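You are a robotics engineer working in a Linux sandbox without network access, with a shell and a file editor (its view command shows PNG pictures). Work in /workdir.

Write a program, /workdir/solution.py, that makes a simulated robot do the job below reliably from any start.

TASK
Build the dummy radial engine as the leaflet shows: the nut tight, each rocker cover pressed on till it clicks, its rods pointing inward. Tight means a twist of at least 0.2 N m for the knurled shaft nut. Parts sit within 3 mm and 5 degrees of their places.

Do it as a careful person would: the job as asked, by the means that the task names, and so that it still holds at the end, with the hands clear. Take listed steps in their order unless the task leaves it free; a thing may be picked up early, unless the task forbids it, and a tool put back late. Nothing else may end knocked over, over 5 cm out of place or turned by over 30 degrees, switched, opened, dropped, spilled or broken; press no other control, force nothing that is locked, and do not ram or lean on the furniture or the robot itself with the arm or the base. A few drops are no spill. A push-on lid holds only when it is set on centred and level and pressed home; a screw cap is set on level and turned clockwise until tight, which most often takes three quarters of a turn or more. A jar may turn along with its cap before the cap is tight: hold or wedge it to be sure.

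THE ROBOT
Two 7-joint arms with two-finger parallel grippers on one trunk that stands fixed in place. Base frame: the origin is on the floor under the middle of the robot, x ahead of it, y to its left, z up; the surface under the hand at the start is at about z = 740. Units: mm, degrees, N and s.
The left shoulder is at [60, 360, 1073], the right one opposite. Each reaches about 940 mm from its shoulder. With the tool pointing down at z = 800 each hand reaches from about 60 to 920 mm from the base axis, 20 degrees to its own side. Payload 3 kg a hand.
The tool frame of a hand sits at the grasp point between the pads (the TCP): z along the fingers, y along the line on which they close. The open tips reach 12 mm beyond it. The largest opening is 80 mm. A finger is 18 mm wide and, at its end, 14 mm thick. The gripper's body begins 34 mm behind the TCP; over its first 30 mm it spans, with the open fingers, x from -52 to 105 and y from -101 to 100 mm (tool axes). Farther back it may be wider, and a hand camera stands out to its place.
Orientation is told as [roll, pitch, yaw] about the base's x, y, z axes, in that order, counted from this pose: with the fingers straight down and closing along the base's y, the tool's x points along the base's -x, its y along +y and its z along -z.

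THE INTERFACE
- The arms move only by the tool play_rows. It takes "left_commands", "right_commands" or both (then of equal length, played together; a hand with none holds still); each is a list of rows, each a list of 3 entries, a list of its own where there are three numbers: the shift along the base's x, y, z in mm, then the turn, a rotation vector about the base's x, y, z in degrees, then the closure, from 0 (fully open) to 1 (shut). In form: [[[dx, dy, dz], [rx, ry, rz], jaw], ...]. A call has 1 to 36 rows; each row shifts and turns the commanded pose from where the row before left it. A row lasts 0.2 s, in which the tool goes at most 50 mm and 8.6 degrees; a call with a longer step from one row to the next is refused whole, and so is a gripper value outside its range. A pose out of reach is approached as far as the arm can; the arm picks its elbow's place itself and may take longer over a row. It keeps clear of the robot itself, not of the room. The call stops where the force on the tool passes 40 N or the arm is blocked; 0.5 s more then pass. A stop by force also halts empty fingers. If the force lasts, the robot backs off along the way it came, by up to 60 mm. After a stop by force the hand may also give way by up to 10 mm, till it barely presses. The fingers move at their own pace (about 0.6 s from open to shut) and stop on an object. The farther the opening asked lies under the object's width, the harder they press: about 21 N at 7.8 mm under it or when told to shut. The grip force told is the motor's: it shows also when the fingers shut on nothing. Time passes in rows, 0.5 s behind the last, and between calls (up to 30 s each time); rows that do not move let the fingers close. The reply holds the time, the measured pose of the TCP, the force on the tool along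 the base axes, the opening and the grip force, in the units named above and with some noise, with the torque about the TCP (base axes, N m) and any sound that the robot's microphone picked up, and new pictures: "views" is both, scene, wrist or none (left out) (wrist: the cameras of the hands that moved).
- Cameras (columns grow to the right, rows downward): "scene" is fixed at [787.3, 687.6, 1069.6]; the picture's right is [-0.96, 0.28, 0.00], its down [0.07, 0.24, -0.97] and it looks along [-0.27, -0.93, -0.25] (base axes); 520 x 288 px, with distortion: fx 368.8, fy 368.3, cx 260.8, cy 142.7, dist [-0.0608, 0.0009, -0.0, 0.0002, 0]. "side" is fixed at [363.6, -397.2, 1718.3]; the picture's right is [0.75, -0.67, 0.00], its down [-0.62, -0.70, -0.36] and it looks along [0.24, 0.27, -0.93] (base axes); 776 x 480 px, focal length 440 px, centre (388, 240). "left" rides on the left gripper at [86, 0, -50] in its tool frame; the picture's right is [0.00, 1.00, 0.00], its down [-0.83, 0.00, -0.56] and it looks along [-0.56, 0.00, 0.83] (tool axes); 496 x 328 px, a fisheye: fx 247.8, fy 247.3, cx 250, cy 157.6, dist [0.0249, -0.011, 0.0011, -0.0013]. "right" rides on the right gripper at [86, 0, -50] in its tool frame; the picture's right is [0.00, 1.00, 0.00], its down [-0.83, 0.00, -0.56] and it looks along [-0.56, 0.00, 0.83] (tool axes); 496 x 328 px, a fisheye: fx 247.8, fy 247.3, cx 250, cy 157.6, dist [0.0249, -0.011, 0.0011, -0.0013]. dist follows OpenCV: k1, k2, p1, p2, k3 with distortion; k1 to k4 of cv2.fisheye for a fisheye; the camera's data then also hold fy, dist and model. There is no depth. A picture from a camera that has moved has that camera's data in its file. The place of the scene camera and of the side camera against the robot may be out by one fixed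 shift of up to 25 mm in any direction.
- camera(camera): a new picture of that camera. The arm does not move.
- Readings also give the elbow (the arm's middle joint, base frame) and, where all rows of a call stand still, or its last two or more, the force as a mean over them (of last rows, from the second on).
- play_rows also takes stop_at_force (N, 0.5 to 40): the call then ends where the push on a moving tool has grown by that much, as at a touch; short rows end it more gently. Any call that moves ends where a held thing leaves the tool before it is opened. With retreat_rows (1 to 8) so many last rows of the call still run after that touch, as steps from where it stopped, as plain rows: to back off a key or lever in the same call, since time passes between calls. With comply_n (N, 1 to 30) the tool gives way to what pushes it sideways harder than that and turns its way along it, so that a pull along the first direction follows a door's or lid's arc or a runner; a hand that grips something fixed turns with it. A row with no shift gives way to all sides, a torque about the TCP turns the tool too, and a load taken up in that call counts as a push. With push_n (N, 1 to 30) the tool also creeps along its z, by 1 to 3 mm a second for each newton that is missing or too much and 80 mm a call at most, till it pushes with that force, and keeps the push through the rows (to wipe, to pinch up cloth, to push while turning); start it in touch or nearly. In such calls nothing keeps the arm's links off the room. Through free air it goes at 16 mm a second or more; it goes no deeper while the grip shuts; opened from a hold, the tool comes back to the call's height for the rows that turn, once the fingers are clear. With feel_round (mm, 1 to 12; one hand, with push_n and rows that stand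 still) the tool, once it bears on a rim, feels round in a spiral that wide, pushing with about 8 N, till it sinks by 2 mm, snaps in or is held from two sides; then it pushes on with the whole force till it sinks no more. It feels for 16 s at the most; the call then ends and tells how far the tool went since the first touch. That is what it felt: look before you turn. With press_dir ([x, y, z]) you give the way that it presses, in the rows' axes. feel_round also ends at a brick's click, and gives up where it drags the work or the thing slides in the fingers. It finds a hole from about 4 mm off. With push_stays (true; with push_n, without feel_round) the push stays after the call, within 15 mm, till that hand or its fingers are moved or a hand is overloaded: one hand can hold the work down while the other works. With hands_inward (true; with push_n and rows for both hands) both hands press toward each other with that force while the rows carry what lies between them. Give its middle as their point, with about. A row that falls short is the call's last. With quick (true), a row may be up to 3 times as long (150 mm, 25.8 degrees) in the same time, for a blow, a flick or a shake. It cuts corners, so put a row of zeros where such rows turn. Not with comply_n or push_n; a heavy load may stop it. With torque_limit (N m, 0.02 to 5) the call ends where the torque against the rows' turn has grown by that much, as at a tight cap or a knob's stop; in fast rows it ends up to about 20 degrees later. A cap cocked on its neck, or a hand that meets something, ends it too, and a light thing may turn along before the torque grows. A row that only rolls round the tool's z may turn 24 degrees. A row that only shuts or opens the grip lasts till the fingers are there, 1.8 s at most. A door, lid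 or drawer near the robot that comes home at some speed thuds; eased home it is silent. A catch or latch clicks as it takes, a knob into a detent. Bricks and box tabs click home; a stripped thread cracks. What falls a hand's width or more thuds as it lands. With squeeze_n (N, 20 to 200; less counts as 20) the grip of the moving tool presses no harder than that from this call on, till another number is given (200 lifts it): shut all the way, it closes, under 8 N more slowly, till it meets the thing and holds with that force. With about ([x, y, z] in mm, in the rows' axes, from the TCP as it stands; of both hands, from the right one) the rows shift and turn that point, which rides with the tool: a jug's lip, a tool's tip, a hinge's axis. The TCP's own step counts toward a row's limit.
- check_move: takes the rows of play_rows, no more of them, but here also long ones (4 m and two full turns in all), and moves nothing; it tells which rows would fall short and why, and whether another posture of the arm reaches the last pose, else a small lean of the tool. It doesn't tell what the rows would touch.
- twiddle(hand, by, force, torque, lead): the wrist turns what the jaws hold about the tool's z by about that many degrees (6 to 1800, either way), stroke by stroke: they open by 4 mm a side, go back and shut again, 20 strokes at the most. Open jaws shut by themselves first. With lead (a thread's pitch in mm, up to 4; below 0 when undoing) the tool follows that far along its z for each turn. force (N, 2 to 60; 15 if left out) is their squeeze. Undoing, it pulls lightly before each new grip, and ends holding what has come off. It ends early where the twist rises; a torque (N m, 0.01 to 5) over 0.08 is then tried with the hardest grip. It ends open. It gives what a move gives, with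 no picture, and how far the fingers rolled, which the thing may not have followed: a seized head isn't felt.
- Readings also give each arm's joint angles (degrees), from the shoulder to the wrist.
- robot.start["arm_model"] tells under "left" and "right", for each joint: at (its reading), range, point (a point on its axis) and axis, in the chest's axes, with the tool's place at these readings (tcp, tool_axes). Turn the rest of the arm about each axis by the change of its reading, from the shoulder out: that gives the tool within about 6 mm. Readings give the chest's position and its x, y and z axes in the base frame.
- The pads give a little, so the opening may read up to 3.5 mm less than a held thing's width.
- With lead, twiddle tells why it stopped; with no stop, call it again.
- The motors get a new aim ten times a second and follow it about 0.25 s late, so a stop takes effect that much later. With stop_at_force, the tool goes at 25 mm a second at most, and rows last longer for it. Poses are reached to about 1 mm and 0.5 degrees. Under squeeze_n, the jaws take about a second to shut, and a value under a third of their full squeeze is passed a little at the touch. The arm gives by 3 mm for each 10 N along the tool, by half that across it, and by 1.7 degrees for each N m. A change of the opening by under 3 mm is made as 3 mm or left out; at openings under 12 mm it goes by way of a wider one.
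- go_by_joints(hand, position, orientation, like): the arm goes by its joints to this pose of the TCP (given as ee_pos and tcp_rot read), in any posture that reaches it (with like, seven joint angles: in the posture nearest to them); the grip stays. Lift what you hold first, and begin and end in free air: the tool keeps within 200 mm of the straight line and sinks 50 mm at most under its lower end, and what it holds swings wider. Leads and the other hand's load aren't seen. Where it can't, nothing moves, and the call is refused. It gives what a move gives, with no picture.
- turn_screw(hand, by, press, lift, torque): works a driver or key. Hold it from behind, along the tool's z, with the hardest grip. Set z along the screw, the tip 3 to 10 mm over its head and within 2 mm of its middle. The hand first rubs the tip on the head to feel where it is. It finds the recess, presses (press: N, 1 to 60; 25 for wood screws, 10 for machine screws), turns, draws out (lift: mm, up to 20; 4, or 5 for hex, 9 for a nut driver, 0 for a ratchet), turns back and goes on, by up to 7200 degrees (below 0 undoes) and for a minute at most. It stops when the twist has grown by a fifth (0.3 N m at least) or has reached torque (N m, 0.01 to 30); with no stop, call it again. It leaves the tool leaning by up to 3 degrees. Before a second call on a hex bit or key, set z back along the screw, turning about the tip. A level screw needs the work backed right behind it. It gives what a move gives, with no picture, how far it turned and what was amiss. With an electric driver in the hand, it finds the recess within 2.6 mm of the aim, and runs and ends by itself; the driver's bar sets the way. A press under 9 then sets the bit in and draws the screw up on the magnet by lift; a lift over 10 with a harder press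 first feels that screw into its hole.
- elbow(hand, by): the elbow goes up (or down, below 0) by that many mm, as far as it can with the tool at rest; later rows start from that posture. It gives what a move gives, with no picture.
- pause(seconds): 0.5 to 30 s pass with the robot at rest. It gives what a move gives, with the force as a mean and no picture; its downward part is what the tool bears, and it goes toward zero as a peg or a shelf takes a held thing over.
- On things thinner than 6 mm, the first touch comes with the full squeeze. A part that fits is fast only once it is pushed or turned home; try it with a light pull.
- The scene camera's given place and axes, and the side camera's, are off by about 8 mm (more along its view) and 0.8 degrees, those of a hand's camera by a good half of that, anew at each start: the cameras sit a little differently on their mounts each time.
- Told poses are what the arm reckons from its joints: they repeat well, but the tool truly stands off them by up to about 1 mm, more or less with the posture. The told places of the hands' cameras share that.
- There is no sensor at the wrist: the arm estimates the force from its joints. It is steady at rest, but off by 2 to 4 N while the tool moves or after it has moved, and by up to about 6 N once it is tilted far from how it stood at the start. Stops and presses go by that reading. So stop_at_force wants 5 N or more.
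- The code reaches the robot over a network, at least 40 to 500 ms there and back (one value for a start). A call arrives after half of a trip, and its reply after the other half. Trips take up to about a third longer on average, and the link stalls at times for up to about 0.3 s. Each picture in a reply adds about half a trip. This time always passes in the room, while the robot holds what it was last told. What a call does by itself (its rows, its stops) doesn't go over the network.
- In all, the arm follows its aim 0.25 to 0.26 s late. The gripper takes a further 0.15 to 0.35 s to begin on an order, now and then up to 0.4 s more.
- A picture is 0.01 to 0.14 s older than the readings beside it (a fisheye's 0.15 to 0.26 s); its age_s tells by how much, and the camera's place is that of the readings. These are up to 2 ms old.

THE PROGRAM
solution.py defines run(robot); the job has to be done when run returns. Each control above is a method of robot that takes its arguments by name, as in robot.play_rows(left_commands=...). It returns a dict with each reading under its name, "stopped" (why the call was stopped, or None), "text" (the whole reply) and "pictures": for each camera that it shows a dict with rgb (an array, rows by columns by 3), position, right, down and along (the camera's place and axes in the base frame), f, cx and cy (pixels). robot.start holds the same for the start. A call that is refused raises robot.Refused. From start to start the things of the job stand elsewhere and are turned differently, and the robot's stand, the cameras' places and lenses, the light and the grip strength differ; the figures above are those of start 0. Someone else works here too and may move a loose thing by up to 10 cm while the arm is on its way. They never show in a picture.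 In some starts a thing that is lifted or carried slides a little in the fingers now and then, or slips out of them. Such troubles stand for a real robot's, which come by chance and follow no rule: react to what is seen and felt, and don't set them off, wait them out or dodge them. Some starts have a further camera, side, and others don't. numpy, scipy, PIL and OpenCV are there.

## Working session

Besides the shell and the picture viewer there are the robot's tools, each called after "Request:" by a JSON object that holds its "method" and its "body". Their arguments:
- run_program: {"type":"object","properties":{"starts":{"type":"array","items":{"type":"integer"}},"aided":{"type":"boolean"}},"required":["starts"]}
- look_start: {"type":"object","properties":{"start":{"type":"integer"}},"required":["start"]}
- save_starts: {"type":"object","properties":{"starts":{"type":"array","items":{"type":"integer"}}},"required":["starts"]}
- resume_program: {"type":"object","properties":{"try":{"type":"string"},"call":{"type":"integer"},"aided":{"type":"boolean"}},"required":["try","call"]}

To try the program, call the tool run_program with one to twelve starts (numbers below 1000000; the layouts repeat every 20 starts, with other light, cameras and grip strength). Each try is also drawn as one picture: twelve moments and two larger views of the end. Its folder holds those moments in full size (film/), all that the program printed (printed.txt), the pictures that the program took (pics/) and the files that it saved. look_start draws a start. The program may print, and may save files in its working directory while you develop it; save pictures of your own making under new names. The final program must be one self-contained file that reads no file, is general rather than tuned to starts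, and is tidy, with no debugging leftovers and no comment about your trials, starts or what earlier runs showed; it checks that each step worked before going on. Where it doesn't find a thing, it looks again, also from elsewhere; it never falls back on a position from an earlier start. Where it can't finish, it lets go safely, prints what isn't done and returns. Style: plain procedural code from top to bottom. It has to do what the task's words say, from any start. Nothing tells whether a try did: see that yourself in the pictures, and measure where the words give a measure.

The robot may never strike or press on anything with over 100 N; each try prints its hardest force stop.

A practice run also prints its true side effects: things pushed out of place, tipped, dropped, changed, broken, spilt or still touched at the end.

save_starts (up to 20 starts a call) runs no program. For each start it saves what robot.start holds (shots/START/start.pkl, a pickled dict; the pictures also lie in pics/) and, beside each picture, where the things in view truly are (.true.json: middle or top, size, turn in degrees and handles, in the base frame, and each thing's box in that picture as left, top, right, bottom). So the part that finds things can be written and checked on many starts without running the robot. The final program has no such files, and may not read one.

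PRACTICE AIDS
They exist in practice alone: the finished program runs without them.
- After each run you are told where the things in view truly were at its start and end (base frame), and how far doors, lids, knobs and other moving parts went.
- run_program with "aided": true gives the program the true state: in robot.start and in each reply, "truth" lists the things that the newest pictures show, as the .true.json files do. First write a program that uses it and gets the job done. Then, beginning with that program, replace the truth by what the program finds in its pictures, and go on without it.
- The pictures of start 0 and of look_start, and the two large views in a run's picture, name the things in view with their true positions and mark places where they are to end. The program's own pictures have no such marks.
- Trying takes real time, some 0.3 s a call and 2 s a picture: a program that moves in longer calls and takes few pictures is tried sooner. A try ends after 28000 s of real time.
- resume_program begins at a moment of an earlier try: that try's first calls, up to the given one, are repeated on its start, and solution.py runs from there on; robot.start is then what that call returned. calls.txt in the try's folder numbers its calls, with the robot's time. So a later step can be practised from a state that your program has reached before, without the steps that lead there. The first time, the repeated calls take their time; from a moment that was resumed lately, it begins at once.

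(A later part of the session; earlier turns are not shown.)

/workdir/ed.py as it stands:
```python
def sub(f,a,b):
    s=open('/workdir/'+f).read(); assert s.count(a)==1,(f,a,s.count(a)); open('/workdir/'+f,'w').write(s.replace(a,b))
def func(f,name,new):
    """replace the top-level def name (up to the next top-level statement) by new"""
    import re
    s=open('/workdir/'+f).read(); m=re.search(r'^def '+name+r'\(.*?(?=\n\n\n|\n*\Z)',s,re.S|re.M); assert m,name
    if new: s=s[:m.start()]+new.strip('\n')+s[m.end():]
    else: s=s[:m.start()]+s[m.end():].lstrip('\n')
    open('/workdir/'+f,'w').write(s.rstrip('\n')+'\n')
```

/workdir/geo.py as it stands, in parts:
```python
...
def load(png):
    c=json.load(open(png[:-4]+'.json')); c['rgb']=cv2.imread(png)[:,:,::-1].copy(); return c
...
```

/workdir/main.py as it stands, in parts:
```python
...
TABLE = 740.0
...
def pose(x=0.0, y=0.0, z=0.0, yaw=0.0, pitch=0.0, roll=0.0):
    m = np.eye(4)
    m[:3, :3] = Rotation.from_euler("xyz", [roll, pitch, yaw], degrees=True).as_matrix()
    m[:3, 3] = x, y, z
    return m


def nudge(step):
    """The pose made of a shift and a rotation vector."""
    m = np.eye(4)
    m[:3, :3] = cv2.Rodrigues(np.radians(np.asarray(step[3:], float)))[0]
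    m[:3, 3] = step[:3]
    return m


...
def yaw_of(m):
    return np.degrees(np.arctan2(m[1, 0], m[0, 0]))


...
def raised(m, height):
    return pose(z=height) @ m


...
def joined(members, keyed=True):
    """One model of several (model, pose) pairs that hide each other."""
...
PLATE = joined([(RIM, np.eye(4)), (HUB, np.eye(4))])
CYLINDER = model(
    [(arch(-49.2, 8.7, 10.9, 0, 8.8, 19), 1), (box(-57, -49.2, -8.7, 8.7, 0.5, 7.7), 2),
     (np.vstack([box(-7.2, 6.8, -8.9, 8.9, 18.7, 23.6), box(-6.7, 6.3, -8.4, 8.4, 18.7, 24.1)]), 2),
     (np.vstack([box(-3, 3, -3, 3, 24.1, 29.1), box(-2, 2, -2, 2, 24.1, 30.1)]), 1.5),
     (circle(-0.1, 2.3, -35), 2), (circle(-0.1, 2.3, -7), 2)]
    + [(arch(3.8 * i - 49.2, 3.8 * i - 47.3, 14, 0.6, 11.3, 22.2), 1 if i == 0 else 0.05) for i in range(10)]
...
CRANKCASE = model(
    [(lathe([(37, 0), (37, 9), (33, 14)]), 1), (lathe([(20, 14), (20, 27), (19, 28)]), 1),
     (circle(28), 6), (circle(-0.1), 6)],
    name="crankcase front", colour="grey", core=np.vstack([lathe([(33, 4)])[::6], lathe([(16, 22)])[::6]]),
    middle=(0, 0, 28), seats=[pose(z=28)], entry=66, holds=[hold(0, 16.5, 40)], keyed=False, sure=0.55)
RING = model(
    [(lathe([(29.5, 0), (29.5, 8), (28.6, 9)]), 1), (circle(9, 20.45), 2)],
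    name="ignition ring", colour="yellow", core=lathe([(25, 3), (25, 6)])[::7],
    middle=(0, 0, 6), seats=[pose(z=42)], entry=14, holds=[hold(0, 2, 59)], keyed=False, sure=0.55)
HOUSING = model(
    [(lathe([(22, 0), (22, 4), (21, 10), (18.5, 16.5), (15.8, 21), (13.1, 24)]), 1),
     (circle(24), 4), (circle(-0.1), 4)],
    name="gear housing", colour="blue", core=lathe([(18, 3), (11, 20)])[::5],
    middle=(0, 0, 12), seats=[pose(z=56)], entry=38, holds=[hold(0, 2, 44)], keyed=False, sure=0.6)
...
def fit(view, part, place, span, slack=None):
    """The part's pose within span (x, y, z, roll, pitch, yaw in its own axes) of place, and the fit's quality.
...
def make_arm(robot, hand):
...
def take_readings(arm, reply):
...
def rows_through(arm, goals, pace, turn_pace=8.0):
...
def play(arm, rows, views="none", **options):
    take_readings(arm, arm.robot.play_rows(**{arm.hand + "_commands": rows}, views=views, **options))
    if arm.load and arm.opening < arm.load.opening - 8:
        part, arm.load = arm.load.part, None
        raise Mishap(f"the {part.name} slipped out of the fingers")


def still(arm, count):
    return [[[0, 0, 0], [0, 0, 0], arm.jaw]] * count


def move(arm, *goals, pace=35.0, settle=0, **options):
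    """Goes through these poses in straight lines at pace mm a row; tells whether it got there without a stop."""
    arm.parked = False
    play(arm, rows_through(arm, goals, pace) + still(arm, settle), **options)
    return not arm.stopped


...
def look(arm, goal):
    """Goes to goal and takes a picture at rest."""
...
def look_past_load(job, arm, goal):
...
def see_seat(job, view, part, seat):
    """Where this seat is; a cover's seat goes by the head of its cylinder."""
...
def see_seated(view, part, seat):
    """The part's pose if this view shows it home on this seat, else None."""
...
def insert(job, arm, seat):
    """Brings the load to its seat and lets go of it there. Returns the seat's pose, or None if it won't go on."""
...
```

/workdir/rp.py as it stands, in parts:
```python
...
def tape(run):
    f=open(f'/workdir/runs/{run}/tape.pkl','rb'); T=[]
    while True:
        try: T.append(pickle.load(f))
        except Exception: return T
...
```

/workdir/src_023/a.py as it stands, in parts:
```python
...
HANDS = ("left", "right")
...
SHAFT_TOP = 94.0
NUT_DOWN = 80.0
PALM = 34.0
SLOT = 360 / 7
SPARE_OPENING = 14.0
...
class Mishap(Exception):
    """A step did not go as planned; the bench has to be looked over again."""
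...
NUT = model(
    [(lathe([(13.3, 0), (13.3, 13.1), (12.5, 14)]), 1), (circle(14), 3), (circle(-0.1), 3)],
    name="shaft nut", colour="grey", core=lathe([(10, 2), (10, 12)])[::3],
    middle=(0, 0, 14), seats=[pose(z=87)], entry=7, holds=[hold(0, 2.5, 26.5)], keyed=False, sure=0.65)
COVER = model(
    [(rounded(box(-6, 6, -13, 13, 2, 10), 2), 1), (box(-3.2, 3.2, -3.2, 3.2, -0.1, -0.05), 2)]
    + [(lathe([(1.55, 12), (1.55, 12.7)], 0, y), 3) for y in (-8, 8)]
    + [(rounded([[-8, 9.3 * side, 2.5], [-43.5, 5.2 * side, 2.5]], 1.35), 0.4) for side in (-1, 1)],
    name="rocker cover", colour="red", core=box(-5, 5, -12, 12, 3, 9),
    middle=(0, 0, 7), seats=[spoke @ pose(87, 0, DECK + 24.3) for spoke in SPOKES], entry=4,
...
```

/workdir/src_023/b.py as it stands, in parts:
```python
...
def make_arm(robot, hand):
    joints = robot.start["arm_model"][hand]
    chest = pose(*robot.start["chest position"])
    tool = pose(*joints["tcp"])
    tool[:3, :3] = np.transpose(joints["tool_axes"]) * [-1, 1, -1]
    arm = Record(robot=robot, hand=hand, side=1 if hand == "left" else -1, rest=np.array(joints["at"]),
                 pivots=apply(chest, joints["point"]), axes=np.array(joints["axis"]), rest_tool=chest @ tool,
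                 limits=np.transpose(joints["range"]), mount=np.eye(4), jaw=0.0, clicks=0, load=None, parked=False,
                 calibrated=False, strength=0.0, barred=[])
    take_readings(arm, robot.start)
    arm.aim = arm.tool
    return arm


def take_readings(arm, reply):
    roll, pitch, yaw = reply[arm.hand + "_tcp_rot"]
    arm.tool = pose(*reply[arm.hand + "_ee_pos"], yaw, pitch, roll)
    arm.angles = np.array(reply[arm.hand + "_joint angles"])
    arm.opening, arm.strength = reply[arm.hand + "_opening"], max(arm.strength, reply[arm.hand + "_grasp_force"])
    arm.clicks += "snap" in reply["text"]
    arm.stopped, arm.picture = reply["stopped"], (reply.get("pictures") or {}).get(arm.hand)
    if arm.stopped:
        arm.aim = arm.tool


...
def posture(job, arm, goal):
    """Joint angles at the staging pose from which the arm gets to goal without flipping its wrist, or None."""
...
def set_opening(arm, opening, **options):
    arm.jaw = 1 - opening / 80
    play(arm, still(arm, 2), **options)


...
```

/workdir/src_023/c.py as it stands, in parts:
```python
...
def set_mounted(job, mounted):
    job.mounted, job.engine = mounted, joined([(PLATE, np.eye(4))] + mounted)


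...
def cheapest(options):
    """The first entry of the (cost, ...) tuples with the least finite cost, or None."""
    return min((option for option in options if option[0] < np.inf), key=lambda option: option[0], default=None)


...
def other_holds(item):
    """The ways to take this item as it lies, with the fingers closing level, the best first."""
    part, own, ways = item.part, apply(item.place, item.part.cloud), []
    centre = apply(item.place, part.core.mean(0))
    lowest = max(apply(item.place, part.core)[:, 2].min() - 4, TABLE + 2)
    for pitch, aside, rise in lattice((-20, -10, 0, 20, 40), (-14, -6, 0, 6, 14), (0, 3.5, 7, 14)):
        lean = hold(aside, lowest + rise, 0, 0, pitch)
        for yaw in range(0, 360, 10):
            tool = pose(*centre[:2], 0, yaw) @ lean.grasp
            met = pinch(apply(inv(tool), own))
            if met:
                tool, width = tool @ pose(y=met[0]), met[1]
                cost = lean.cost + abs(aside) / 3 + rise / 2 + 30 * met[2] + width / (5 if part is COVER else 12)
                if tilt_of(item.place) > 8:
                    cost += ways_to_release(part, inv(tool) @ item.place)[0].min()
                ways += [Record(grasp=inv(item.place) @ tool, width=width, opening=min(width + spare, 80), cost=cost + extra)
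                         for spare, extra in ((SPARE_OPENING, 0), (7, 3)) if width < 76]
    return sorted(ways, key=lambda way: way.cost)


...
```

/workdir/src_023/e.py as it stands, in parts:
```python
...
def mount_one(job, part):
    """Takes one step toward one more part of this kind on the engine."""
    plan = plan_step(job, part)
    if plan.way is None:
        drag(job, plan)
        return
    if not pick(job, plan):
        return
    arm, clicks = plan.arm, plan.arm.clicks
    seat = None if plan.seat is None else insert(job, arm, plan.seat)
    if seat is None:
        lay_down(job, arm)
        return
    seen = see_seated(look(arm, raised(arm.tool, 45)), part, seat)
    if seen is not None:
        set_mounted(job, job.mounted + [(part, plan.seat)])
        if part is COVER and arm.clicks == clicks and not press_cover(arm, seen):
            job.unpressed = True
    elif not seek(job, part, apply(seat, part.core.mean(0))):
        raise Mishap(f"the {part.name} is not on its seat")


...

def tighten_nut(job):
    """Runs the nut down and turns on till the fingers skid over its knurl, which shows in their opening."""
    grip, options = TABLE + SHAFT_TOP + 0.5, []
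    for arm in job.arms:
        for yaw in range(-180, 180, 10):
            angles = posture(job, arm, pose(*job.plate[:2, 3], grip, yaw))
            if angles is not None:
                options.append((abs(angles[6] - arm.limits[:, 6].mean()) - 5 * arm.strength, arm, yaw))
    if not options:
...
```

```bash
cd /workdir; export OMP_NUM_THREADS=1 OPENBLAS_NUM_THREADS=1; cat > tn2.py <<'E'
from rp import *
import glob,os,sys
for d in sorted(glob.glob('runs/0[12]*_start*')):
    if not os.path.exists(d+'/tape.pkl'): continue
    T=tape(d[5:]); idle=[]; out=[]; op=[]
    for n,(name,kw,r) in enumerate(T):
        if name!='play_rows': continue
        h='left' if 'left_commands' in kw else 'right'
        rows=kw[h+'_commands']
        if len(rows)==11 and rows[-1][2]==1.0 and rows[-1][1][2]<-15 and n+3<len(T):
            rs=[T[n+i][2] for i in range(4)]
            idle.append(T[n-1][2][h+'_wrist_torque'][2])
            out.append(np.sort([q[h+'_wrist_torque'][2] for q in rs])[2:].mean()-np.mean(idle)); op.append(np.ptp([q[h+'_opening'] for q in rs])); g=rs[0][h+'_grasp_force']
    if out: print(d[5:],g,np.round(out[:9],2),'|',np.round(out[9:16],2),np.round(op[:16],1))
E
python3 tn2.py
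```

```text
019_start0 20.5 [ 0.1   0.07  0.13  0.08 -0.01 -0.02  0.06  0.14 -0.03] | [0.09 0.18 0.14] [0.  0.  0.  0.  0.  0.  0.  0.  0.3 0.5 0.5 0.5]
019_start5 22.2 [ 0.05  0.02  0.05 -0.08 -0.03  0.04 -0.04 -0.03  0.07] | [0.15 0.2  0.14] [0.  0.  0.  0.  0.  0.  0.  0.  0.  0.6 0.8 0.8]
020_start23 21.9 [0.1  0.08 0.   0.04 0.1  0.04 0.03 0.12 0.07] | [0.19 0.19 0.27] [0.  0.  0.  0.4 0.  0.  0.  0.  0.  0.8 0.8 0.4]
020_start28 37.9 [ 0.06  0.03  0.    0.03  0.01  0.2  -0.05 -0.02  0.08] | [0.16 0.32 0.37] [0.  0.  0.  0.  0.2 0.  0.  0.  0.  0.5 0.7 0.7]
022_start0 20.9 [ 0.06 -0.    0.06  0.1   0.05  0.05  0.05  0.05  0.16] | [0.22 0.11 0.05] [0.  0.  0.  0.  0.  0.2 0.  0.  0.  0.5 0.5 0.5]
023_start101 20.3 [ 0.01  0.07 -0.    0.04 -0.08  0.01 -0.06  0.12  0.02] | [0.14 0.16 0.08 0.15] [0.2 0.  0.  0.  0.  0.  0.  0.  0.  0.3 0.6 0.6 0.7]
023_start104 25.1 [0.18 0.18 0.21 0.11 0.08 0.13 0.07 0.12 0.14] | [0.36 0.33 0.3  0.17 0.26 0.3  0.22] [0.  0.  0.  0.  0.  0.2 0.  0.  0.  0.  0.8 0.8 0.8 0.8 0.8 0.8]
023_start111 33.7 [-0.06  0.04 -0.06 -0.04 -0.02  0.07  0.06  0.03  0.08] | [0.09 0.3  0.29 0.2 ] [0.  0.  0.  0.  0.  0.  0.  0.  0.  0.  0.7 0.7 0.7]
023_start116 42.0 [0.06 0.02 0.03 0.03 0.08 0.03 0.06 0.05 0.11] | [0.26 0.48 0.33 0.3  0.29 0.31 0.33] [0.  0.  0.  0.  0.  0.  0.  0.  0.  0.  0.3 0.3 0.3 0.3 0.3 0.3]
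```

```bash
cd /workdir; grep MOUNT\  runs/023_start101/log.txt; cat > solution.py <<'E'
import sys,pickle
sys.path.insert(0,'/workdir')
from main import *
def run(robot):
    np.set_printoptions(linewidth=250, suppress=True, precision=2)
    log=open('log.txt','w',buffering=1)
    start=pickle.load(open('/workdir/runs/023_start101/tape.pkl','rb'))[2]
    class R:
        Refused=robot.Refused
        def play_rows(s,**k):
            s.last=robot.play_rows(**k); return s.last
    r=R(); r.start=start
    arm=make_arm(r,'right'); take_readings(arm,robot.start)
    line=[l for l in open('/workdir/runs/023_start101/log.txt') if l.startswith('MOUNT ')][1]
    arm.mount=nudge([float(v) for v in line.split('[')[1].split(']')[0].split()])
    middle=pose(578.2,-80.2,834.5,70); arm.aim=middle@pose(yaw=110)
    engine=joined([(PLATE,np.eye(4))]+[(CYLINDER,s) for s in CYLINDER.seats]+[(p,p.seats[0]) for p in (CRANKCASE,RING,HOUSING)])
    st=dict(plate=pose(578.2,-80.2,TABLE,0))
    def say(*a): print(*a,file=log)
    def to(*yaws,pace=23,**k): play(arm,rows_through(arm,[middle@pose(yaw=y) for y in yaws],35,pace),**k)
    def jaw(j): arm.jaw=j; play(arm,still(arm,2))
    def note(y): say('%.1f lag %.1f T %.2f op %.1f'%(y,(yaw_of(arm.tool)-70-y+180)%360-180,r.last['right_wrist_torque'][2],arm.opening),r.last['right_force'])
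    def phase(tag):
        ops=[]
        for y in np.arange(-60,-90,-3.):
            jaw(0.58); to(y); jaw(1.0); ops.append(arm.opening)
        ph=np.degrees(np.angle((np.array(ops)*np.exp(1j*np.radians(12*np.arange(-60,-90,-3.)))).sum()))/12
        jaw(0.0); v=look(arm,raised(middle@pose(yaw=-87),45))
        p,q=fit(v,engine,st['plate'],(5,5,0,0,0,12),(3,3,1,.15,.15,4)); st['plate']=pose(*p[:2,3],TABLE,yaw_of(p))
        say('PHASE',tag,ops,'ph %.1f plate %.2f rel %.1f'%(ph,yaw_of(p),(ph-yaw_of(p))%30),p[:2,3],q)
        middle[:2,3]=p[:2,3]
        move(arm,middle@pose(yaw=-87))
    jaw(1.0); to(0,-70)
    for y in np.arange(-72,-116,-1.5): to(y); note(y)
    phase('slow')
    for k in range(2):
        jaw(0.55); to(-20); jaw(1.0)
        for y in np.arange(-22,-84,-2.): to(y); note(y)
    phase('slow2')
    for k in range(3):
        jaw(0.55); to(0); jaw(1.0); to(-92); note(-92)
        phase('fast%d'%k)
    for k in range(2):
        jaw(0.55); to(0,60); jaw(1.0)
        try: to(0,-92,pace=61,quick=True)
        except robot.Refused as e:
            say('refused',e); arm.aim=arm.tool; to(0,-92,pace=25.5,quick=True)
        note(-92)
        phase('quick%d'%k)
E
```

```text
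MOUNT [ 2.61  0.38  4.39 -0.12 -0.44  0.  ] [577.56 -80.56] -0.0 misfit 0.38
MOUNT [-1.59  4.84  3.03  0.11 -0.14 -0.09] [578.14 -80.42] -0.2 misfit 0.43
```

Request:
{"method": "resume_program", "body": {"try": "023_start101", "call": 284}}

```text
start 101: the program ran to its end; ended at 1127 s after 353 calls; force stops 0; side effects: none; picture: runs/024_start101/film.png
truly, at the start (base frame, mm): engine backplate middle [578.0, -80.0, 787.0], turned -90.0 degrees; finned cylinder middle [417.0, 67.0, 755.0], turned -8.0 degrees; finned cylinder middle [615.0, 72.0, 755.0], turned 11.0 degrees; finned cylinder middle [457.0, 128.0, 755.0], turned 1.0 degrees; finned cylinder middle [658.0, 154.0, 755.0], turned 14.0 degrees; finned cylinder middle [431.0, 190.0, 755.0], turned -14.0 degrees; finned cylinder middle [553.0, 160.0, 755.0], turned -1.0 degrees; finned cylinder middle [538.0, 294.0, 755.0], turned -20.0 degrees; crankcase front middle [776.0, 273.0, 754.0], turned -2.0 degrees; ignition ring middle [737.0, -416.0, 744.0], turned 110.0 degrees; gear housing middle [414.0, 385.0, 752.0], turned -161.0 degrees; rocker cover middle [407.0, -217.0, 746.0], turned 16.0 degrees; rocker cover middle [644.0, -219.0, 746.0], turned 14.0 degrees; rocker cover middle [435.0, -287.0, 746.0], turned -30.0 degrees; rocker cover middle [542.0, -276.0, 746.0], turned -2.0 degrees; rocker cover middle [397.0, -350.0, 746.0], turned -5.0 degrees
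truly, at the end (base frame, mm): engine backplate middle [577.0, -79.0, 787.0], turned -104.0 degrees; finned cylinder middle [579.0, -16.0, 775.0], turned 89.0 degrees; finned cylinder middle [627.0, -40.0, 775.0], turned 38.0 degrees; finned cylinder middle [529.0, -39.0, 775.0], turned 140.0 degrees; finned cylinder middle [516.0, -91.0, 775.0], turned -168.0 degrees; finned cylinder middle [603.0, -135.0, 775.0], turned -65.0 degrees; finned cylinder middle [638.0, -94.0, 775.0], turned -14.0 degrees; finned cylinder middle [549.0, -134.0, 775.0], turned -117.0 degrees; crankcase front middle [578.0, -79.0, 782.0], turned -62.0 degrees; ignition ring middle [578.0, -78.0, 786.0], turned 96.0 degrees; gear housing middle [578.0, -78.0, 808.0], turned -179.0 degrees; rocker cover middle [407.0, -217.0, 746.0], turned 16.0 degrees; rocker cover middle [644.0, -219.0, 746.0], turned 14.0 degrees; rocker cover middle [435.0, -287.0, 746.0], turned -30.0 degrees; rocker cover middle [542.0, -276.0, 746.0], turned -2.0 degrees; rocker cover middle [397.0, -350.0, 746.0], turned -5.0 degrees
```

```bash
cd /workdir; cut -c1-170 runs/024_start101/log.txt
```

```text
-72.0 lag 0.2 T -0.08 op 26.2 [2.4, -2.8, 0.5]
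-73.5 lag 0.2 T -0.11 op 26.2 [2.2, -2.2, 0.9]
-75.0 lag -0.2 T -0.15 op 26.2 [1.7, -0.7, 0.4]
-76.5 lag 0.1 T 0.03 op 26.2 [2.2, 0.3, 0.6]
-78.0 lag 0.2 T 0.02 op 26.2 [1.0, -0.6, 0.7]
-79.5 lag -0.1 T 0.09 op 26.2 [0.6, -1.0, 0.4]
-81.0 lag 0.2 T 0.17 op 26.2 [1.4, -1.3, 0.7]
-82.5 lag 0.2 T 0.12 op 26.2 [2.7, 0.3, 0.5]
-84.0 lag 0.2 T 0.13 op 26.2 [2.7, -0.2, -0.3]
-85.5 lag 0.3 T 0.11 op 26.2 [0.7, 0.2, 0.6]
-87.0 lag 0.4 T -0.02 op 26.0 [-0.7, -0.1, 0.9]
-88.5 lag -0.1 T 0.06 op 26.0 [1.7, -2.5, 0.2]
-90.0 lag 0.2 T 0.00 op 25.8 [1.8, -1.7, 0.2]
-91.5 lag 0.2 T 0.03 op 25.7 [2.1, 0.0, 0.0]
-93.0 lag 0.4 T 0.02 op 25.7 [1.8, -1.0, 1.1]
-94.5 lag 0.4 T 0.09 op 25.7 [2.0, -1.3, 1.3]
-96.0 lag 0.1 T 0.08 op 25.7 [0.0, -1.2, 0.7]
-97.5 lag 0.0 T 0.19 op 25.7 [1.5, -0.3, 1.3]
-99.0 lag 0.2 T 0.08 op 25.7 [1.0, 0.5, 2.1]
-100.5 lag 0.1 T 0.10 op 25.7 [1.2, -0.8, 0.3]
-102.0 lag 0.2 T 0.14 op 25.7 [1.2, 0.2, 2.0]
-103.5 lag 0.4 T 0.24 op 25.7 [2.2, -0.5, 2.2]
-105.0 lag 0.2 T 0.10 op 25.7 [0.5, -2.4, -0.2]
-106.5 lag 0.3 T 0.12 op 25.7 [-0.2, -1.5, -0.3]
-108.0 lag 0.5 T 0.12 op 25.7 [-0.2, -0.3, 0.3]
-109.5 lag 0.2 T 0.22 op 25.7 [1.0, 0.0, 1.6]
-111.0 lag 0.4 T 0.21 op 25.7 [0.0, -0.8, 2.9]
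-112.5 lag 0.4 T 0.24 op 25.7 [1.3, -1.2, 1.6]
-114.0 lag 0.7 T 0.19 op 25.7 [0.0, -0.8, 1.8]
-115.5 lag 0.4 T 0.17 op 25.7 [0.7, -0.8, 1.6]
PHASE slow [26.0, 26.2, 26.4, 26.4, 26.4, 26.2, 26.0, 25.7, 25.7, 25.8] ph -8.9 plate -0.29 rel 21.4 [578.85 -80.17] 0.7016241731734795
-22.0 lag 0.2 T 0.18 op 25.7 [1.8, -0.6, 0.2]
-24.0 lag 0.5 T 0.19 op 25.7 [1.2, -0.9, 1.4]
-26.0 lag 0.5 T 0.35 op 25.7 [0.3, -1.4, 0.5]
-28.0 lag 0.7 T 0.35 op 25.7 [1.2, -1.6, 0.0]
-30.0 lag 0.4 T 0.26 op 25.8 [2.3, 0.3, 2.3]
-32.0 lag 0.2 T 0.12 op 26.0 [0.8, -0.3, 1.7]
-34.0 lag 0.3 T 0.04 op 26.2 [0.2, 0.5, 3.0]
-36.0 lag 0.5 T 0.12 op 26.2 [0.6, -0.2, 0.6]
-38.0 lag 0.5 T 0.24 op 26.4 [1.3, -0.1, 1.1]
-40.0 lag 0.4 T 0.12 op 26.4 [0.1, 0.7, 0.6]
-42.0 lag 0.4 T 0.17 op 26.4 [1.7, -0.3, 0.2]
-44.0 lag 0.3 T 0.01 op 26.4 [1.1, -1.2, 0.9]
-46.0 lag 0.3 T 0.10 op 26.4 [0.4, 0.6, 0.6]
-48.0 lag 0.2 T -0.01 op 26.2 [0.2, -0.4, 1.0]
-50.0 lag 0.1 T 0.06 op 26.2 [2.3, -2.4, 1.7]
-52.0 lag 0.0 T 0.11 op 26.0 [2.9, -3.0, 0.9]
-54.0 lag 0.2 T -0.02 op 25.8 [2.9, -2.4, 1.0]
-56.0 lag 0.5 T 0.15 op 25.7 [2.5, -2.3, 0.3]
-58.0 lag 0.4 T 0.17 op 25.7 [1.8, -3.4, 1.6]
-60.0 lag 0.7 T 0.12 op 25.7 [1.8, -4.4, 0.7]
-62.0 lag 0.7 T 0.14 op 25.8 [1.6, -4.3, -0.2]
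-64.0 lag 0.5 T 0.14 op 26.2 [2.5, -4.0, 0.9]
-66.0 lag 0.3 T 0.10 op 26.2 [3.2, -3.4, -0.8]
-68.0 lag 0.4 T 0.14 op 26.4 [2.4, -1.1, 0.7]
-70.0 lag 0.1 T -0.03 op 26.4 [2.4, -3.5, -0.1]
-72.0 lag 0.3 T 0.06 op 26.4 [1.2, -1.7, 0.2]
-74.0 lag 0.3 T 0.00 op 26.4 [0.2, -1.1, 1.1]
-76.0 lag 0.2 T 0.07 op 26.4 [1.3, -3.3, 0.0]
-78.0 lag 0.1 T 0.14 op 26.4 [-0.4, -0.2, -0.7]
-80.0 lag 0.2 T 0.09 op 26.2 [1.1, 1.5, 0.6]
-82.0 lag 0.2 T -0.03 op 26.2 [-1.9, -1.8, 1.9]
-22.0 lag 0.1 T 0.09 op 26.0 [-0.2, -0.7, 0.0]
-24.0 lag 0.3 T 0.06 op 25.8 [1.6, 1.0, 0.2]
-26.0 lag 0.2 T 0.19 op 25.7 [1.0, 0.8, 0.3]
-28.0 lag 0.5 T 0.23 op 25.7 [1.4, 0.7, 0.5]
-30.0 lag 0.5 T 0.41 op 25.7 [2.0, 0.9, -0.3]
-32.0 lag 0.4 T 0.32 op 25.8 [2.6, 0.5, -0.9]
-34.0 lag 0.3 T 0.21 op 26.0 [0.8, 0.1, -0.4]
-36.0 lag 0.5 T 0.15 op 26.2 [1.1, -1.0, 1.5]
-38.0 lag 0.4 T 0.23 op 26.2 [0.4, -0.6, 1.3]
-40.0 lag 0.5 T 0.23 op 26.4 [0.8, -1.1, 1.8]
-42.0 lag 0.3 T 0.20 op 26.4 [3.2, -0.2, 0.9]
-44.0 lag 0.4 T 0.09 op 26.4 [1.0, -0.7, 0.0]
-46.0 lag 0.4 T 0.08 op 26.4 [0.5, 0.0, 0.5]
-48.0 lag 0.3 T 0.03 op 26.4 [1.1, -1.4, 0.6]
-50.0 lag 0.2 T -0.03 op 26.2 [2.1, -0.1, 0.7]
-52.0 lag 0.2 T -0.09 op 26.2 [1.1, -2.1, 1.6]
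-54.0 lag 0.2 T -0.05 op 26.0 [1.2, -1.1, 0.1]
-56.0 lag -0.2 T -0.05 op 25.8 [-0.3, 0.6, -0.4]
-58.0 lag 0.2 T 0.17 op 25.7 [2.0, -2.5, 0.1]
-60.0 lag 0.3 T 0.29 op 25.7 [2.2, -3.4, 0.2]
-62.0 lag 0.6 T 0.37 op 25.7 [2.0, -4.1, 1.6]
-64.0 lag 0.6 T 0.35 op 25.8 [3.2, -3.0, 0.8]
-66.0 lag 0.4 T 0.22 op 26.0 [3.5, -2.7, 0.7]
-68.0 lag 0.3 T 0.13 op 26.2 [1.8, -2.8, 0.5]
-70.0 lag 0.4 T 0.07 op 26.2 [1.8, -4.6, 0.7]
-72.0 lag 0.2 T 0.04 op 26.4 [3.1, -0.9, -0.9]
-74.0 lag 0.4 T 0.09 op 26.4 [2.1, 0.0, 0.4]
-76.0 lag 0.1 T 0.27 op 26.4 [0.8, -1.2, 0.2]
-78.0 lag 0.2 T 0.20 op 26.4 [0.5, -0.8, 0.8]
-80.0 lag 0.2 T 0.04 op 26.4 [0.8, -0.4, 0.3]
-82.0 lag 0.3 T 0.03 op 26.2 [2.4, -3.2, 3.0]
PHASE slow2 [25.7, 25.7, 26.0, 26.2, 26.4, 26.4, 26.4, 26.2, 26.0, 25.8] ph 14.9 plate -0.72 rel 15.6 [578.64 -79.94] 0.7026786004232374
-92.0 lag 0.0 T 0.09 op 25.8 [-1.1, -5.6, 2.7]
PHASE fast0 [25.7, 25.7, 25.8, 26.2, 26.2, 26.4, 26.4, 26.4, 26.2, 26.0] ph 12.7 plate -2.61 rel 15.3 [578.37 -80.47] 0.7078206411048901
-92.0 lag -0.2 T -0.09 op 25.8 [3.0, -1.1, 0.8]
PHASE fast1 [25.8, 25.7, 25.7, 25.8, 26.2, 26.2, 26.4, 26.4, 26.4, 26.2] ph 10.1 plate -4.83 rel 14.9 [577.64 -80.06] 0.7061500581965267
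-92.0 lag -0.3 T -0.16 op 26.2 [1.2, -1.4, 2.2]
PHASE fast2 [26.2, 25.8, 25.7, 25.7, 25.8, 26.2, 26.4, 26.4, 26.4, 26.4] ph 7.5 plate -7.58 rel 15.1 [577.16 -80.07] 0.6968598567634597
refused row 1 steps farther than a row can; nothing moved
-92.0 lag -0.2 T 0.05 op 26.4 [1.5, -0.8, 1.5]
PHASE quick0 [26.4, 26.4, 26.2, 25.8, 25.7, 25.7, 25.8, 26.2, 26.4, 26.4] ph 1.5 plate -12.22 rel 13.7 [577.61 -79.02] 0.7089375828557418
refused row 1 steps farther than a row can; nothing moved
-92.0 lag -0.3 T 0.14 op 26.5 [1.4, -3.1, 0.3]
PHASE quick1 [26.4, 26.4, 26.2, 26.0, 25.8, 25.7, 25.7, 26.0, 26.2, 26.4] ph -0.1 plate -14.06 rel 13.9 [577.8  -78.74] 0.6956074124476165
```

```bash
cd /workdir; export OMP_NUM_THREADS=1 OPENBLAS_NUM_THREADS=1
python3 - <<'E'
from ed import *
func('src/e.py','tighten_nut','''
def feel_twist(arm, middle, step, limit=np.inf):
    """Turns the hand through a stroke's last 40 degrees in steps, or till the twist passes limit.

    Returns the twist and the opening after each step.
    """
    twists, openings = [], []
    for yaw in range(-70 - step, -111, -step):
        move(arm, middle @ pose(yaw=yaw))
        twists.append(arm.twist)
        openings.append(arm.opening)
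        if len(twists) > 2 and np.mean(twists[-3:]) > limit:
            break
    return twists, openings


def run_nut_down(arm, middle):
    """Turns the nut in long strokes till it is snug, then in short, slow ones till two of them measure it tight.

    Where the fingers keep skidding over the knurl, which shows in their opening, it is as tight as they can make it.
    """
    slow = middle @ pose(yaw=-70)
    play(arm, rows_through(arm, [slow], 35, 23))
    slack, snug, passes, skids = feel_twist(arm, middle, 4)[0], False, 0, 0
    for _ in range(24):
        back = [slow] if snug else [middle, middle @ pose(yaw=110)]
        arm.jaw = 0.45
        play(arm, still(arm, 1) + rows_through(arm, back, 35, 23))
        arm.jaw = 1.0
        play(arm, still(arm, 2) + rows_through(arm, [back[0], slow], 35, 23))
        twists, openings = feel_twist(arm, middle, 2 if snug else 8, np.mean(slack) + 2 * TIGHT)
        if min(openings) < 22:
            raise Mishap("the nut is not between the fingers")
        twist = np.convolve(twists, np.ones(3) / 3, "valid").max() - np.mean(slack)
        firm, skidded = twist > TIGHT, np.ptp(openings) > 0.35
        passes, skids, snug = passes + (snug and firm), skids + (snug and skidded), firm or skidded
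        slack += [] if snug else twists
        if passes == 2 or skids == 6:
            print(f"The nut took a twist of {twist:.2f} N m.")
            return
    raise Mishap("the nut does not come tight")


def tighten_nut(job):
    """Tightens the nut with the hand whose wrist has the most room to turn, and looks whether it has run down."""
    grip, options = TABLE + SHAFT_TOP + 0.5, []
    for arm in job.arms:
        for yaw in range(-180, 180, 10):
            angles = posture(job, arm, pose(*job.plate[:2, 3], grip, yaw))
            if angles is not None:
                options.append((abs(angles[6] - arm.limits[:, 6].mean()) + 10 * arm.parked, arm, yaw))
    if not options:
        raise RuntimeError("the nut is out of reach")
    _, arm, yaw = cheapest(options)
    view = look_past_load(job, arm, pose(*job.plate[:2, 3], grip + 45, yaw))
    middle = pose(*see_seat(job, view, NUT, NUT.seats[0])[:2, 3], grip, yaw)
    if not (move(arm, raised(middle, 25)) and move(arm, middle, stop_at_force=10)):
        raise Mishap("the hand met something on its way to the nut")
    try:
        run_nut_down(arm, middle)
    finally:
        set_opening(arm, 80)
    view, down = look(arm, raised(arm.aim, 45)), pose(z=NUT_DOWN)
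    set_mounted(job, [(part, down if part is NUT else seat) for part, seat in job.mounted])
    if see_seated(view, NUT, see_seat(job, view, NUT, down)) is None:
        raise Mishap("the nut has not run down")
    job.tight = True
''')
sub('src/a.py','NUT_DOWN = 80.0\n','NUT_DOWN = 80.0\nTIGHT = 0.2\n')
sub('src/b.py','''    arm.opening, arm.strength = reply[arm.hand + "_opening"], max(arm.strength, reply[arm.hand + "_grasp_force"])
''','''    arm.opening, arm.twist = reply[arm.hand + "_opening"], reply[arm.hand + "_wrist_torque"][2]
''')
sub('src/b.py','calibrated=False, strength=0.0, barred','calibrated=False, barred')
sub('src/e.py','''    seen = see_seated(look(arm, raised(arm.tool, 45)), part, seat)
    if seen is not None:
''','''    view = look(arm, raised(arm.tool, 45))
    seen = see_seated(view, part, seat)
    if seen is None:
        seen = see_seated(view, part, see_seat(job, view, part, plan.seat))
    if seen is not None:
''')
sub('src/c.py','''                cost = lean.cost + abs(aside) / 3 + rise / 2 + 30 * met[2] + width / (5 if part is COVER else 12)
''','''                slant = 45 - abs(np.degrees(np.arccos(tool[:3, 1] @ item.place[:3, 0] * 0.9999)) % 90 - 45)
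                cost = lean.cost + abs(aside) / 3 + rise / 2 + 30 * met[2] + width / 5 + part.keyed * max(slant - 5, 0) / 2
''')
E
grep -n strength src/*.py wrap.txt inject.txt; grep -E "grip|op 2[5-6]" runs/023_start1{04,11}/log.txt | awk '{print $3}' | cut -c1 | sort | uniq -c; python3 - <<'E'
from rp import *
for d in ('023_start101','023_start104','023_start111','023_start116','020_start28','020_start23'):
    T=tape(d); print(d,[max(t[2][h+'_grasp_force'] for t in T) for h in HANDS])
E
time python3 tplan.py
```

```text
src/a.py:363:    """For each edge sample: its rates along its normal, its offset, its edge's strength, its weight, and if it agrees."""
src/a.py:366:    offset, strength = edge_offsets(view, uv, normal, width)
src/a.py:369:    return np.einsum("nk,nkj->nj", normal, rates), offset, strength, weight, parallel & (np.abs(offset) < 0.9)
src/a.py:383:        rates, offset, strength, weight, agrees = map(np.concatenate, zip(*matches))
src/a.py:384:        rates, trust = rates * slack, weight * strength / (1 + (offset / (0.4 * width)) ** 2)
src/a.py:387:    return place, weight @ (np.minimum(2 * strength, 1) * agrees) / weight.sum()
src/d.py:82:        offset, strength = edge_offsets(view, uv, normal, 1.5)
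src/d.py:83:        matches.append((view, points, normal, (uv * normal).sum(1) + offset, np.sqrt(weight * strength / 4)))
    116 l
     12 r
023_start101 [20.4, 20.7]
023_start104 [25.7, 25.7]
023_start111 [36.7, 36.6]
023_start116 [42.5, 42.8]
020_start28 [38.5, 38.8]
020_start23 [22.4, 22.8]
0 n18 [6, 6]8 cyl:r0r0r0r0r0r0r0 cra:[l c17 t10 702]l0 ign:r0 gea:l0 sha:r0 roc:r0r0r2r3r0r5r7 t26 carry[85, 125, 125, 75, 125, 85, 95, 75, 135, 125, 125, 125, 115, 125, 95, 135, 85, 145, 95]
1 n18 [6, 6]8 cyl:l0l0l0l0l0l1l1 cra:l0 ign:r0 gea:l0 sha:l0 roc:r0r0r0r0r3r2[r c8 t0 328]r0 t25 carry[75, 75, 75, 125, 85, 145, 135, 135, 125, 125, 125, 85, 125, 125, 85, 135, 95, 125, 85]
2 n18 [6, 6]8 cyl:r0r0r0r0r0r0r1 cra:l0 ign:r0 gea:l0 sha:r0 roc:r0r0r0r0r0r7[r c14 t10 309]r0 t20 carry[95, 125, 85, 125, 85, 125, 85, 135, 125, 125, 125, 125, 125, 135, 85, 125, 85, 125, 85]
3 n18 [6, 6]8 cyl:r0r0r0r0r0r0r1 cra:r0 ign:r0 gea:l0 sha:r0 roc:r0r0r0r0r3r6[r c33 t20 50]r0 t20 carry[115, 125, 75, 125, 85, 125, 95, 135, 125, 125, 125, 125, 85, 135, 85, 95, 85, 105, 85]
4 n18 [6, 6]8 cyl:l0l0l0l0l0l1l1 cra:l0 ign:r0 gea:l0 sha:r0 roc:r0r3r0r0r3r4[r c11 t10 308]r0 t21 carry[75, 85, 85, 75, 135, 125, 125, 135, 125, 125, 125, 85, 135, 85, 125, 95, 135, 135, 125]
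5 n18 [6, 6]8 cyl:l0l0l0l0l0l0l1 cra:l0 ign:r0 gea:l0 sha:[r c10 t10 64]r0 roc:r0r0r0r0r0r3r7 t20 carry[75, 85, 75, 125, 75, 145, 125, 135, 125, 125, 105, 125, 125, 95, 125, 85, 125, 95, 95]
6 n18 [6, 6]8 cyl:l0l0l0l0l0l0l1 cra:l0 ign:r0 gea:l0 sha:r0 roc:r0r0r0r0r0r5r7 t17 carry[75, 85, 75, 125, 75, 155, 125, 135, 125, 125, 125, 125, 85, 155, 85, 125, 115, 95]
7 n18 [6, 6]8 cyl:l0l0l0l0l0l1[l c18 t10 592]l0 cra:l0 ign:r0 gea:r0 sha:r0 roc:r0r0r0r0r3r3[r c9 t10 307]r0 t23 carry[75, 85, 75, 125, 75, 145, 65, 115, 135, 125, 125, 125, 125, 115, 125, 85, 125, 95, 135, 115]
8 n18 [6, 6]8 cyl:r0l0r0r0r0r0r1 cra:l0 ign:l0 gea:l0 sha:[r c9 t20 45]r0 roc:r0r0r0r0r2r6r6 t23 carry[125, 75, 125, 75, 125, 85, 105, 135, 125, -205, 205, 95, 125, 115, 125, 85, 125, 95, 125, 125]
9 n18 [6, 6]8 cyl:r0r0r0r0r0r0[l c18 t10 601]l0 cra:l0 ign:r0 gea:r0 sha:r0 roc:r0r0r0r2r5r6[r c18 t40 49]r0 t22 carry[125, 75, 75, 125, 85, 125, 65, 85, 135, 125, 125, 125, 125, 85, 125, 125, 145, 85, 145, 95]
10 n18 [6, 6]8 cyl:r0r0r0r0r1r1l1 cra:l0 ign:r0 gea:l0 sha:r0 roc:r0r0r2r2r6r0[r c9 t10 316]r0 t19 carry[75, 85, 125, 75, 125, 85, 125, 135, 125, 125, 125, 85, 125, 95, 135, 85, 85, 95, 85]
11 n18 [6, 6]8 cyl:l0l0l0l0l0r1r1 cra:r0 ign:r0 gea:r0 sha:r0 roc:r2r0r0r3r3r6[r c15 t20 89]r0 t20 carry[75, 75, 85, 125, 125, 125, 135, 135, 125, 125, 125, 135, 115, 85, 95, 135, 85, 95, 125]
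12 n18 [6, 6]8 cyl:r0r0r0r0r0[l c15 t0 614]l0l0 cra:l0 ign:r0 gea:r0 sha:r0 roc:r0r0r0r2r3r2r2 t21 carry[85, 85, 75, 125, 85, 65, 145, 85, 175, 125, 125, 125, 125, 85, 125, 115, 125, 85, 105]
13 n18 [6, 6]8 cyl:r0r0r0r0r0r0r1 cra:l0 ign:r0 gea:r0 sha:r0 roc:r0r0r2r2r5r6[r c13 t20 308]r0 t22 carry[125, 115, 85, 115, 85, 125, 125, 135, 135, 125, 125, 125, 85, 135, 105, 135, 85, 135, 115]
14 n18 [6, 6]8 cyl:l0l0l0l0l0l1l1 cra:l0 ign:r0 gea:r0 sha:r0 roc:r2r0r0r0l6[r c9 t0 311]r0[r c13 t20 80]r0 t25 carry[75, 85, 85, 125, 125, 145, 135, 135, 125, 125, 125, 135, 125, 85, 85, 145, 115, 125, 95, 125]
15 n18 [6, 6]8 cyl:l0l0l0l0l1[l c15 t0 727]r0l0 cra:l0 ign:r0 gea:r0 sha:[r c7 t10 63]r0 roc:r0r0r2r0r3r2[r c12 t10 318]r0 t27 carry[75, 85, 65, 125, 135, 65, 125, 125, 135, 125, 125, 65, 125, 125, 85, 135, 85, 135, 105, 95, 125]
16 n18 [6, 6]8 cyl:l0l0l0l0l1r1[l c19 t10 604]r0 cra:r0 ign:r0 gea:r0 sha:r0 roc:r2r3r0r3r0r7[r c10 t10 313]r0 t26 carry[75, 75, 85, 115, 135, 135, 75, 125, 135, 125, 125, 125, 125, 125, 85, 95, 125, 85, 105, 125]
17 n18 [6, 6]8 cyl:l0l0l0l0r0r1r1 cra:r0 ign:r0 gea:l0 sha:r0 roc:r0r0r0r2r6[r c14 t10 307]r0[r c17 t40 74]r0 t26 carry[75, 85, 125, 65, 125, 85, 125, 145, 135, 125, 125, 85, 125, 85, 135, 85, 125, 85, 115, 95]
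18 n18 [6, 6]8 cyl:l0l0l0l1l0[l c16 t0 652]r0r1 cra:r0 ign:r0 gea:l0 sha:r0 roc:r0r0l0r0r5r7r6 t24 carry[75, 85, 75, 85, 125, 65, 155, 135, 135, 125, 125, 125, 125, 85, 125, 85, 155, 85, 125]
19 n18 [6, 6]8 cyl:r0r0r0r0r0r0r1 cra:r0 ign:r0 gea:l0 sha:r0 roc:r0r0r0r0r0l6[r c13 t10 303]r0 t22 carry[85, 85, 125, 75, 125, 85, 125, 145, 155, 135, 125, 115, 125, 85, 125, 85, 95, 135, 85]
NOSOLVE 1 right [ 555.11 -278.44  755.71] [  0.    12.   177.42] [   9.2     3.54    0.    144.74   -7.05   20.11 -161.84]
NOSOLVE 0 right [ 532.75 -273.8   755.71] [   0.     12.   -160.04] [ -14.57    0.62   25.    148.82    5.32   18.86 -194.43]
real	3m48.569s
user	6m52.808s
sys	0m34.359s
```

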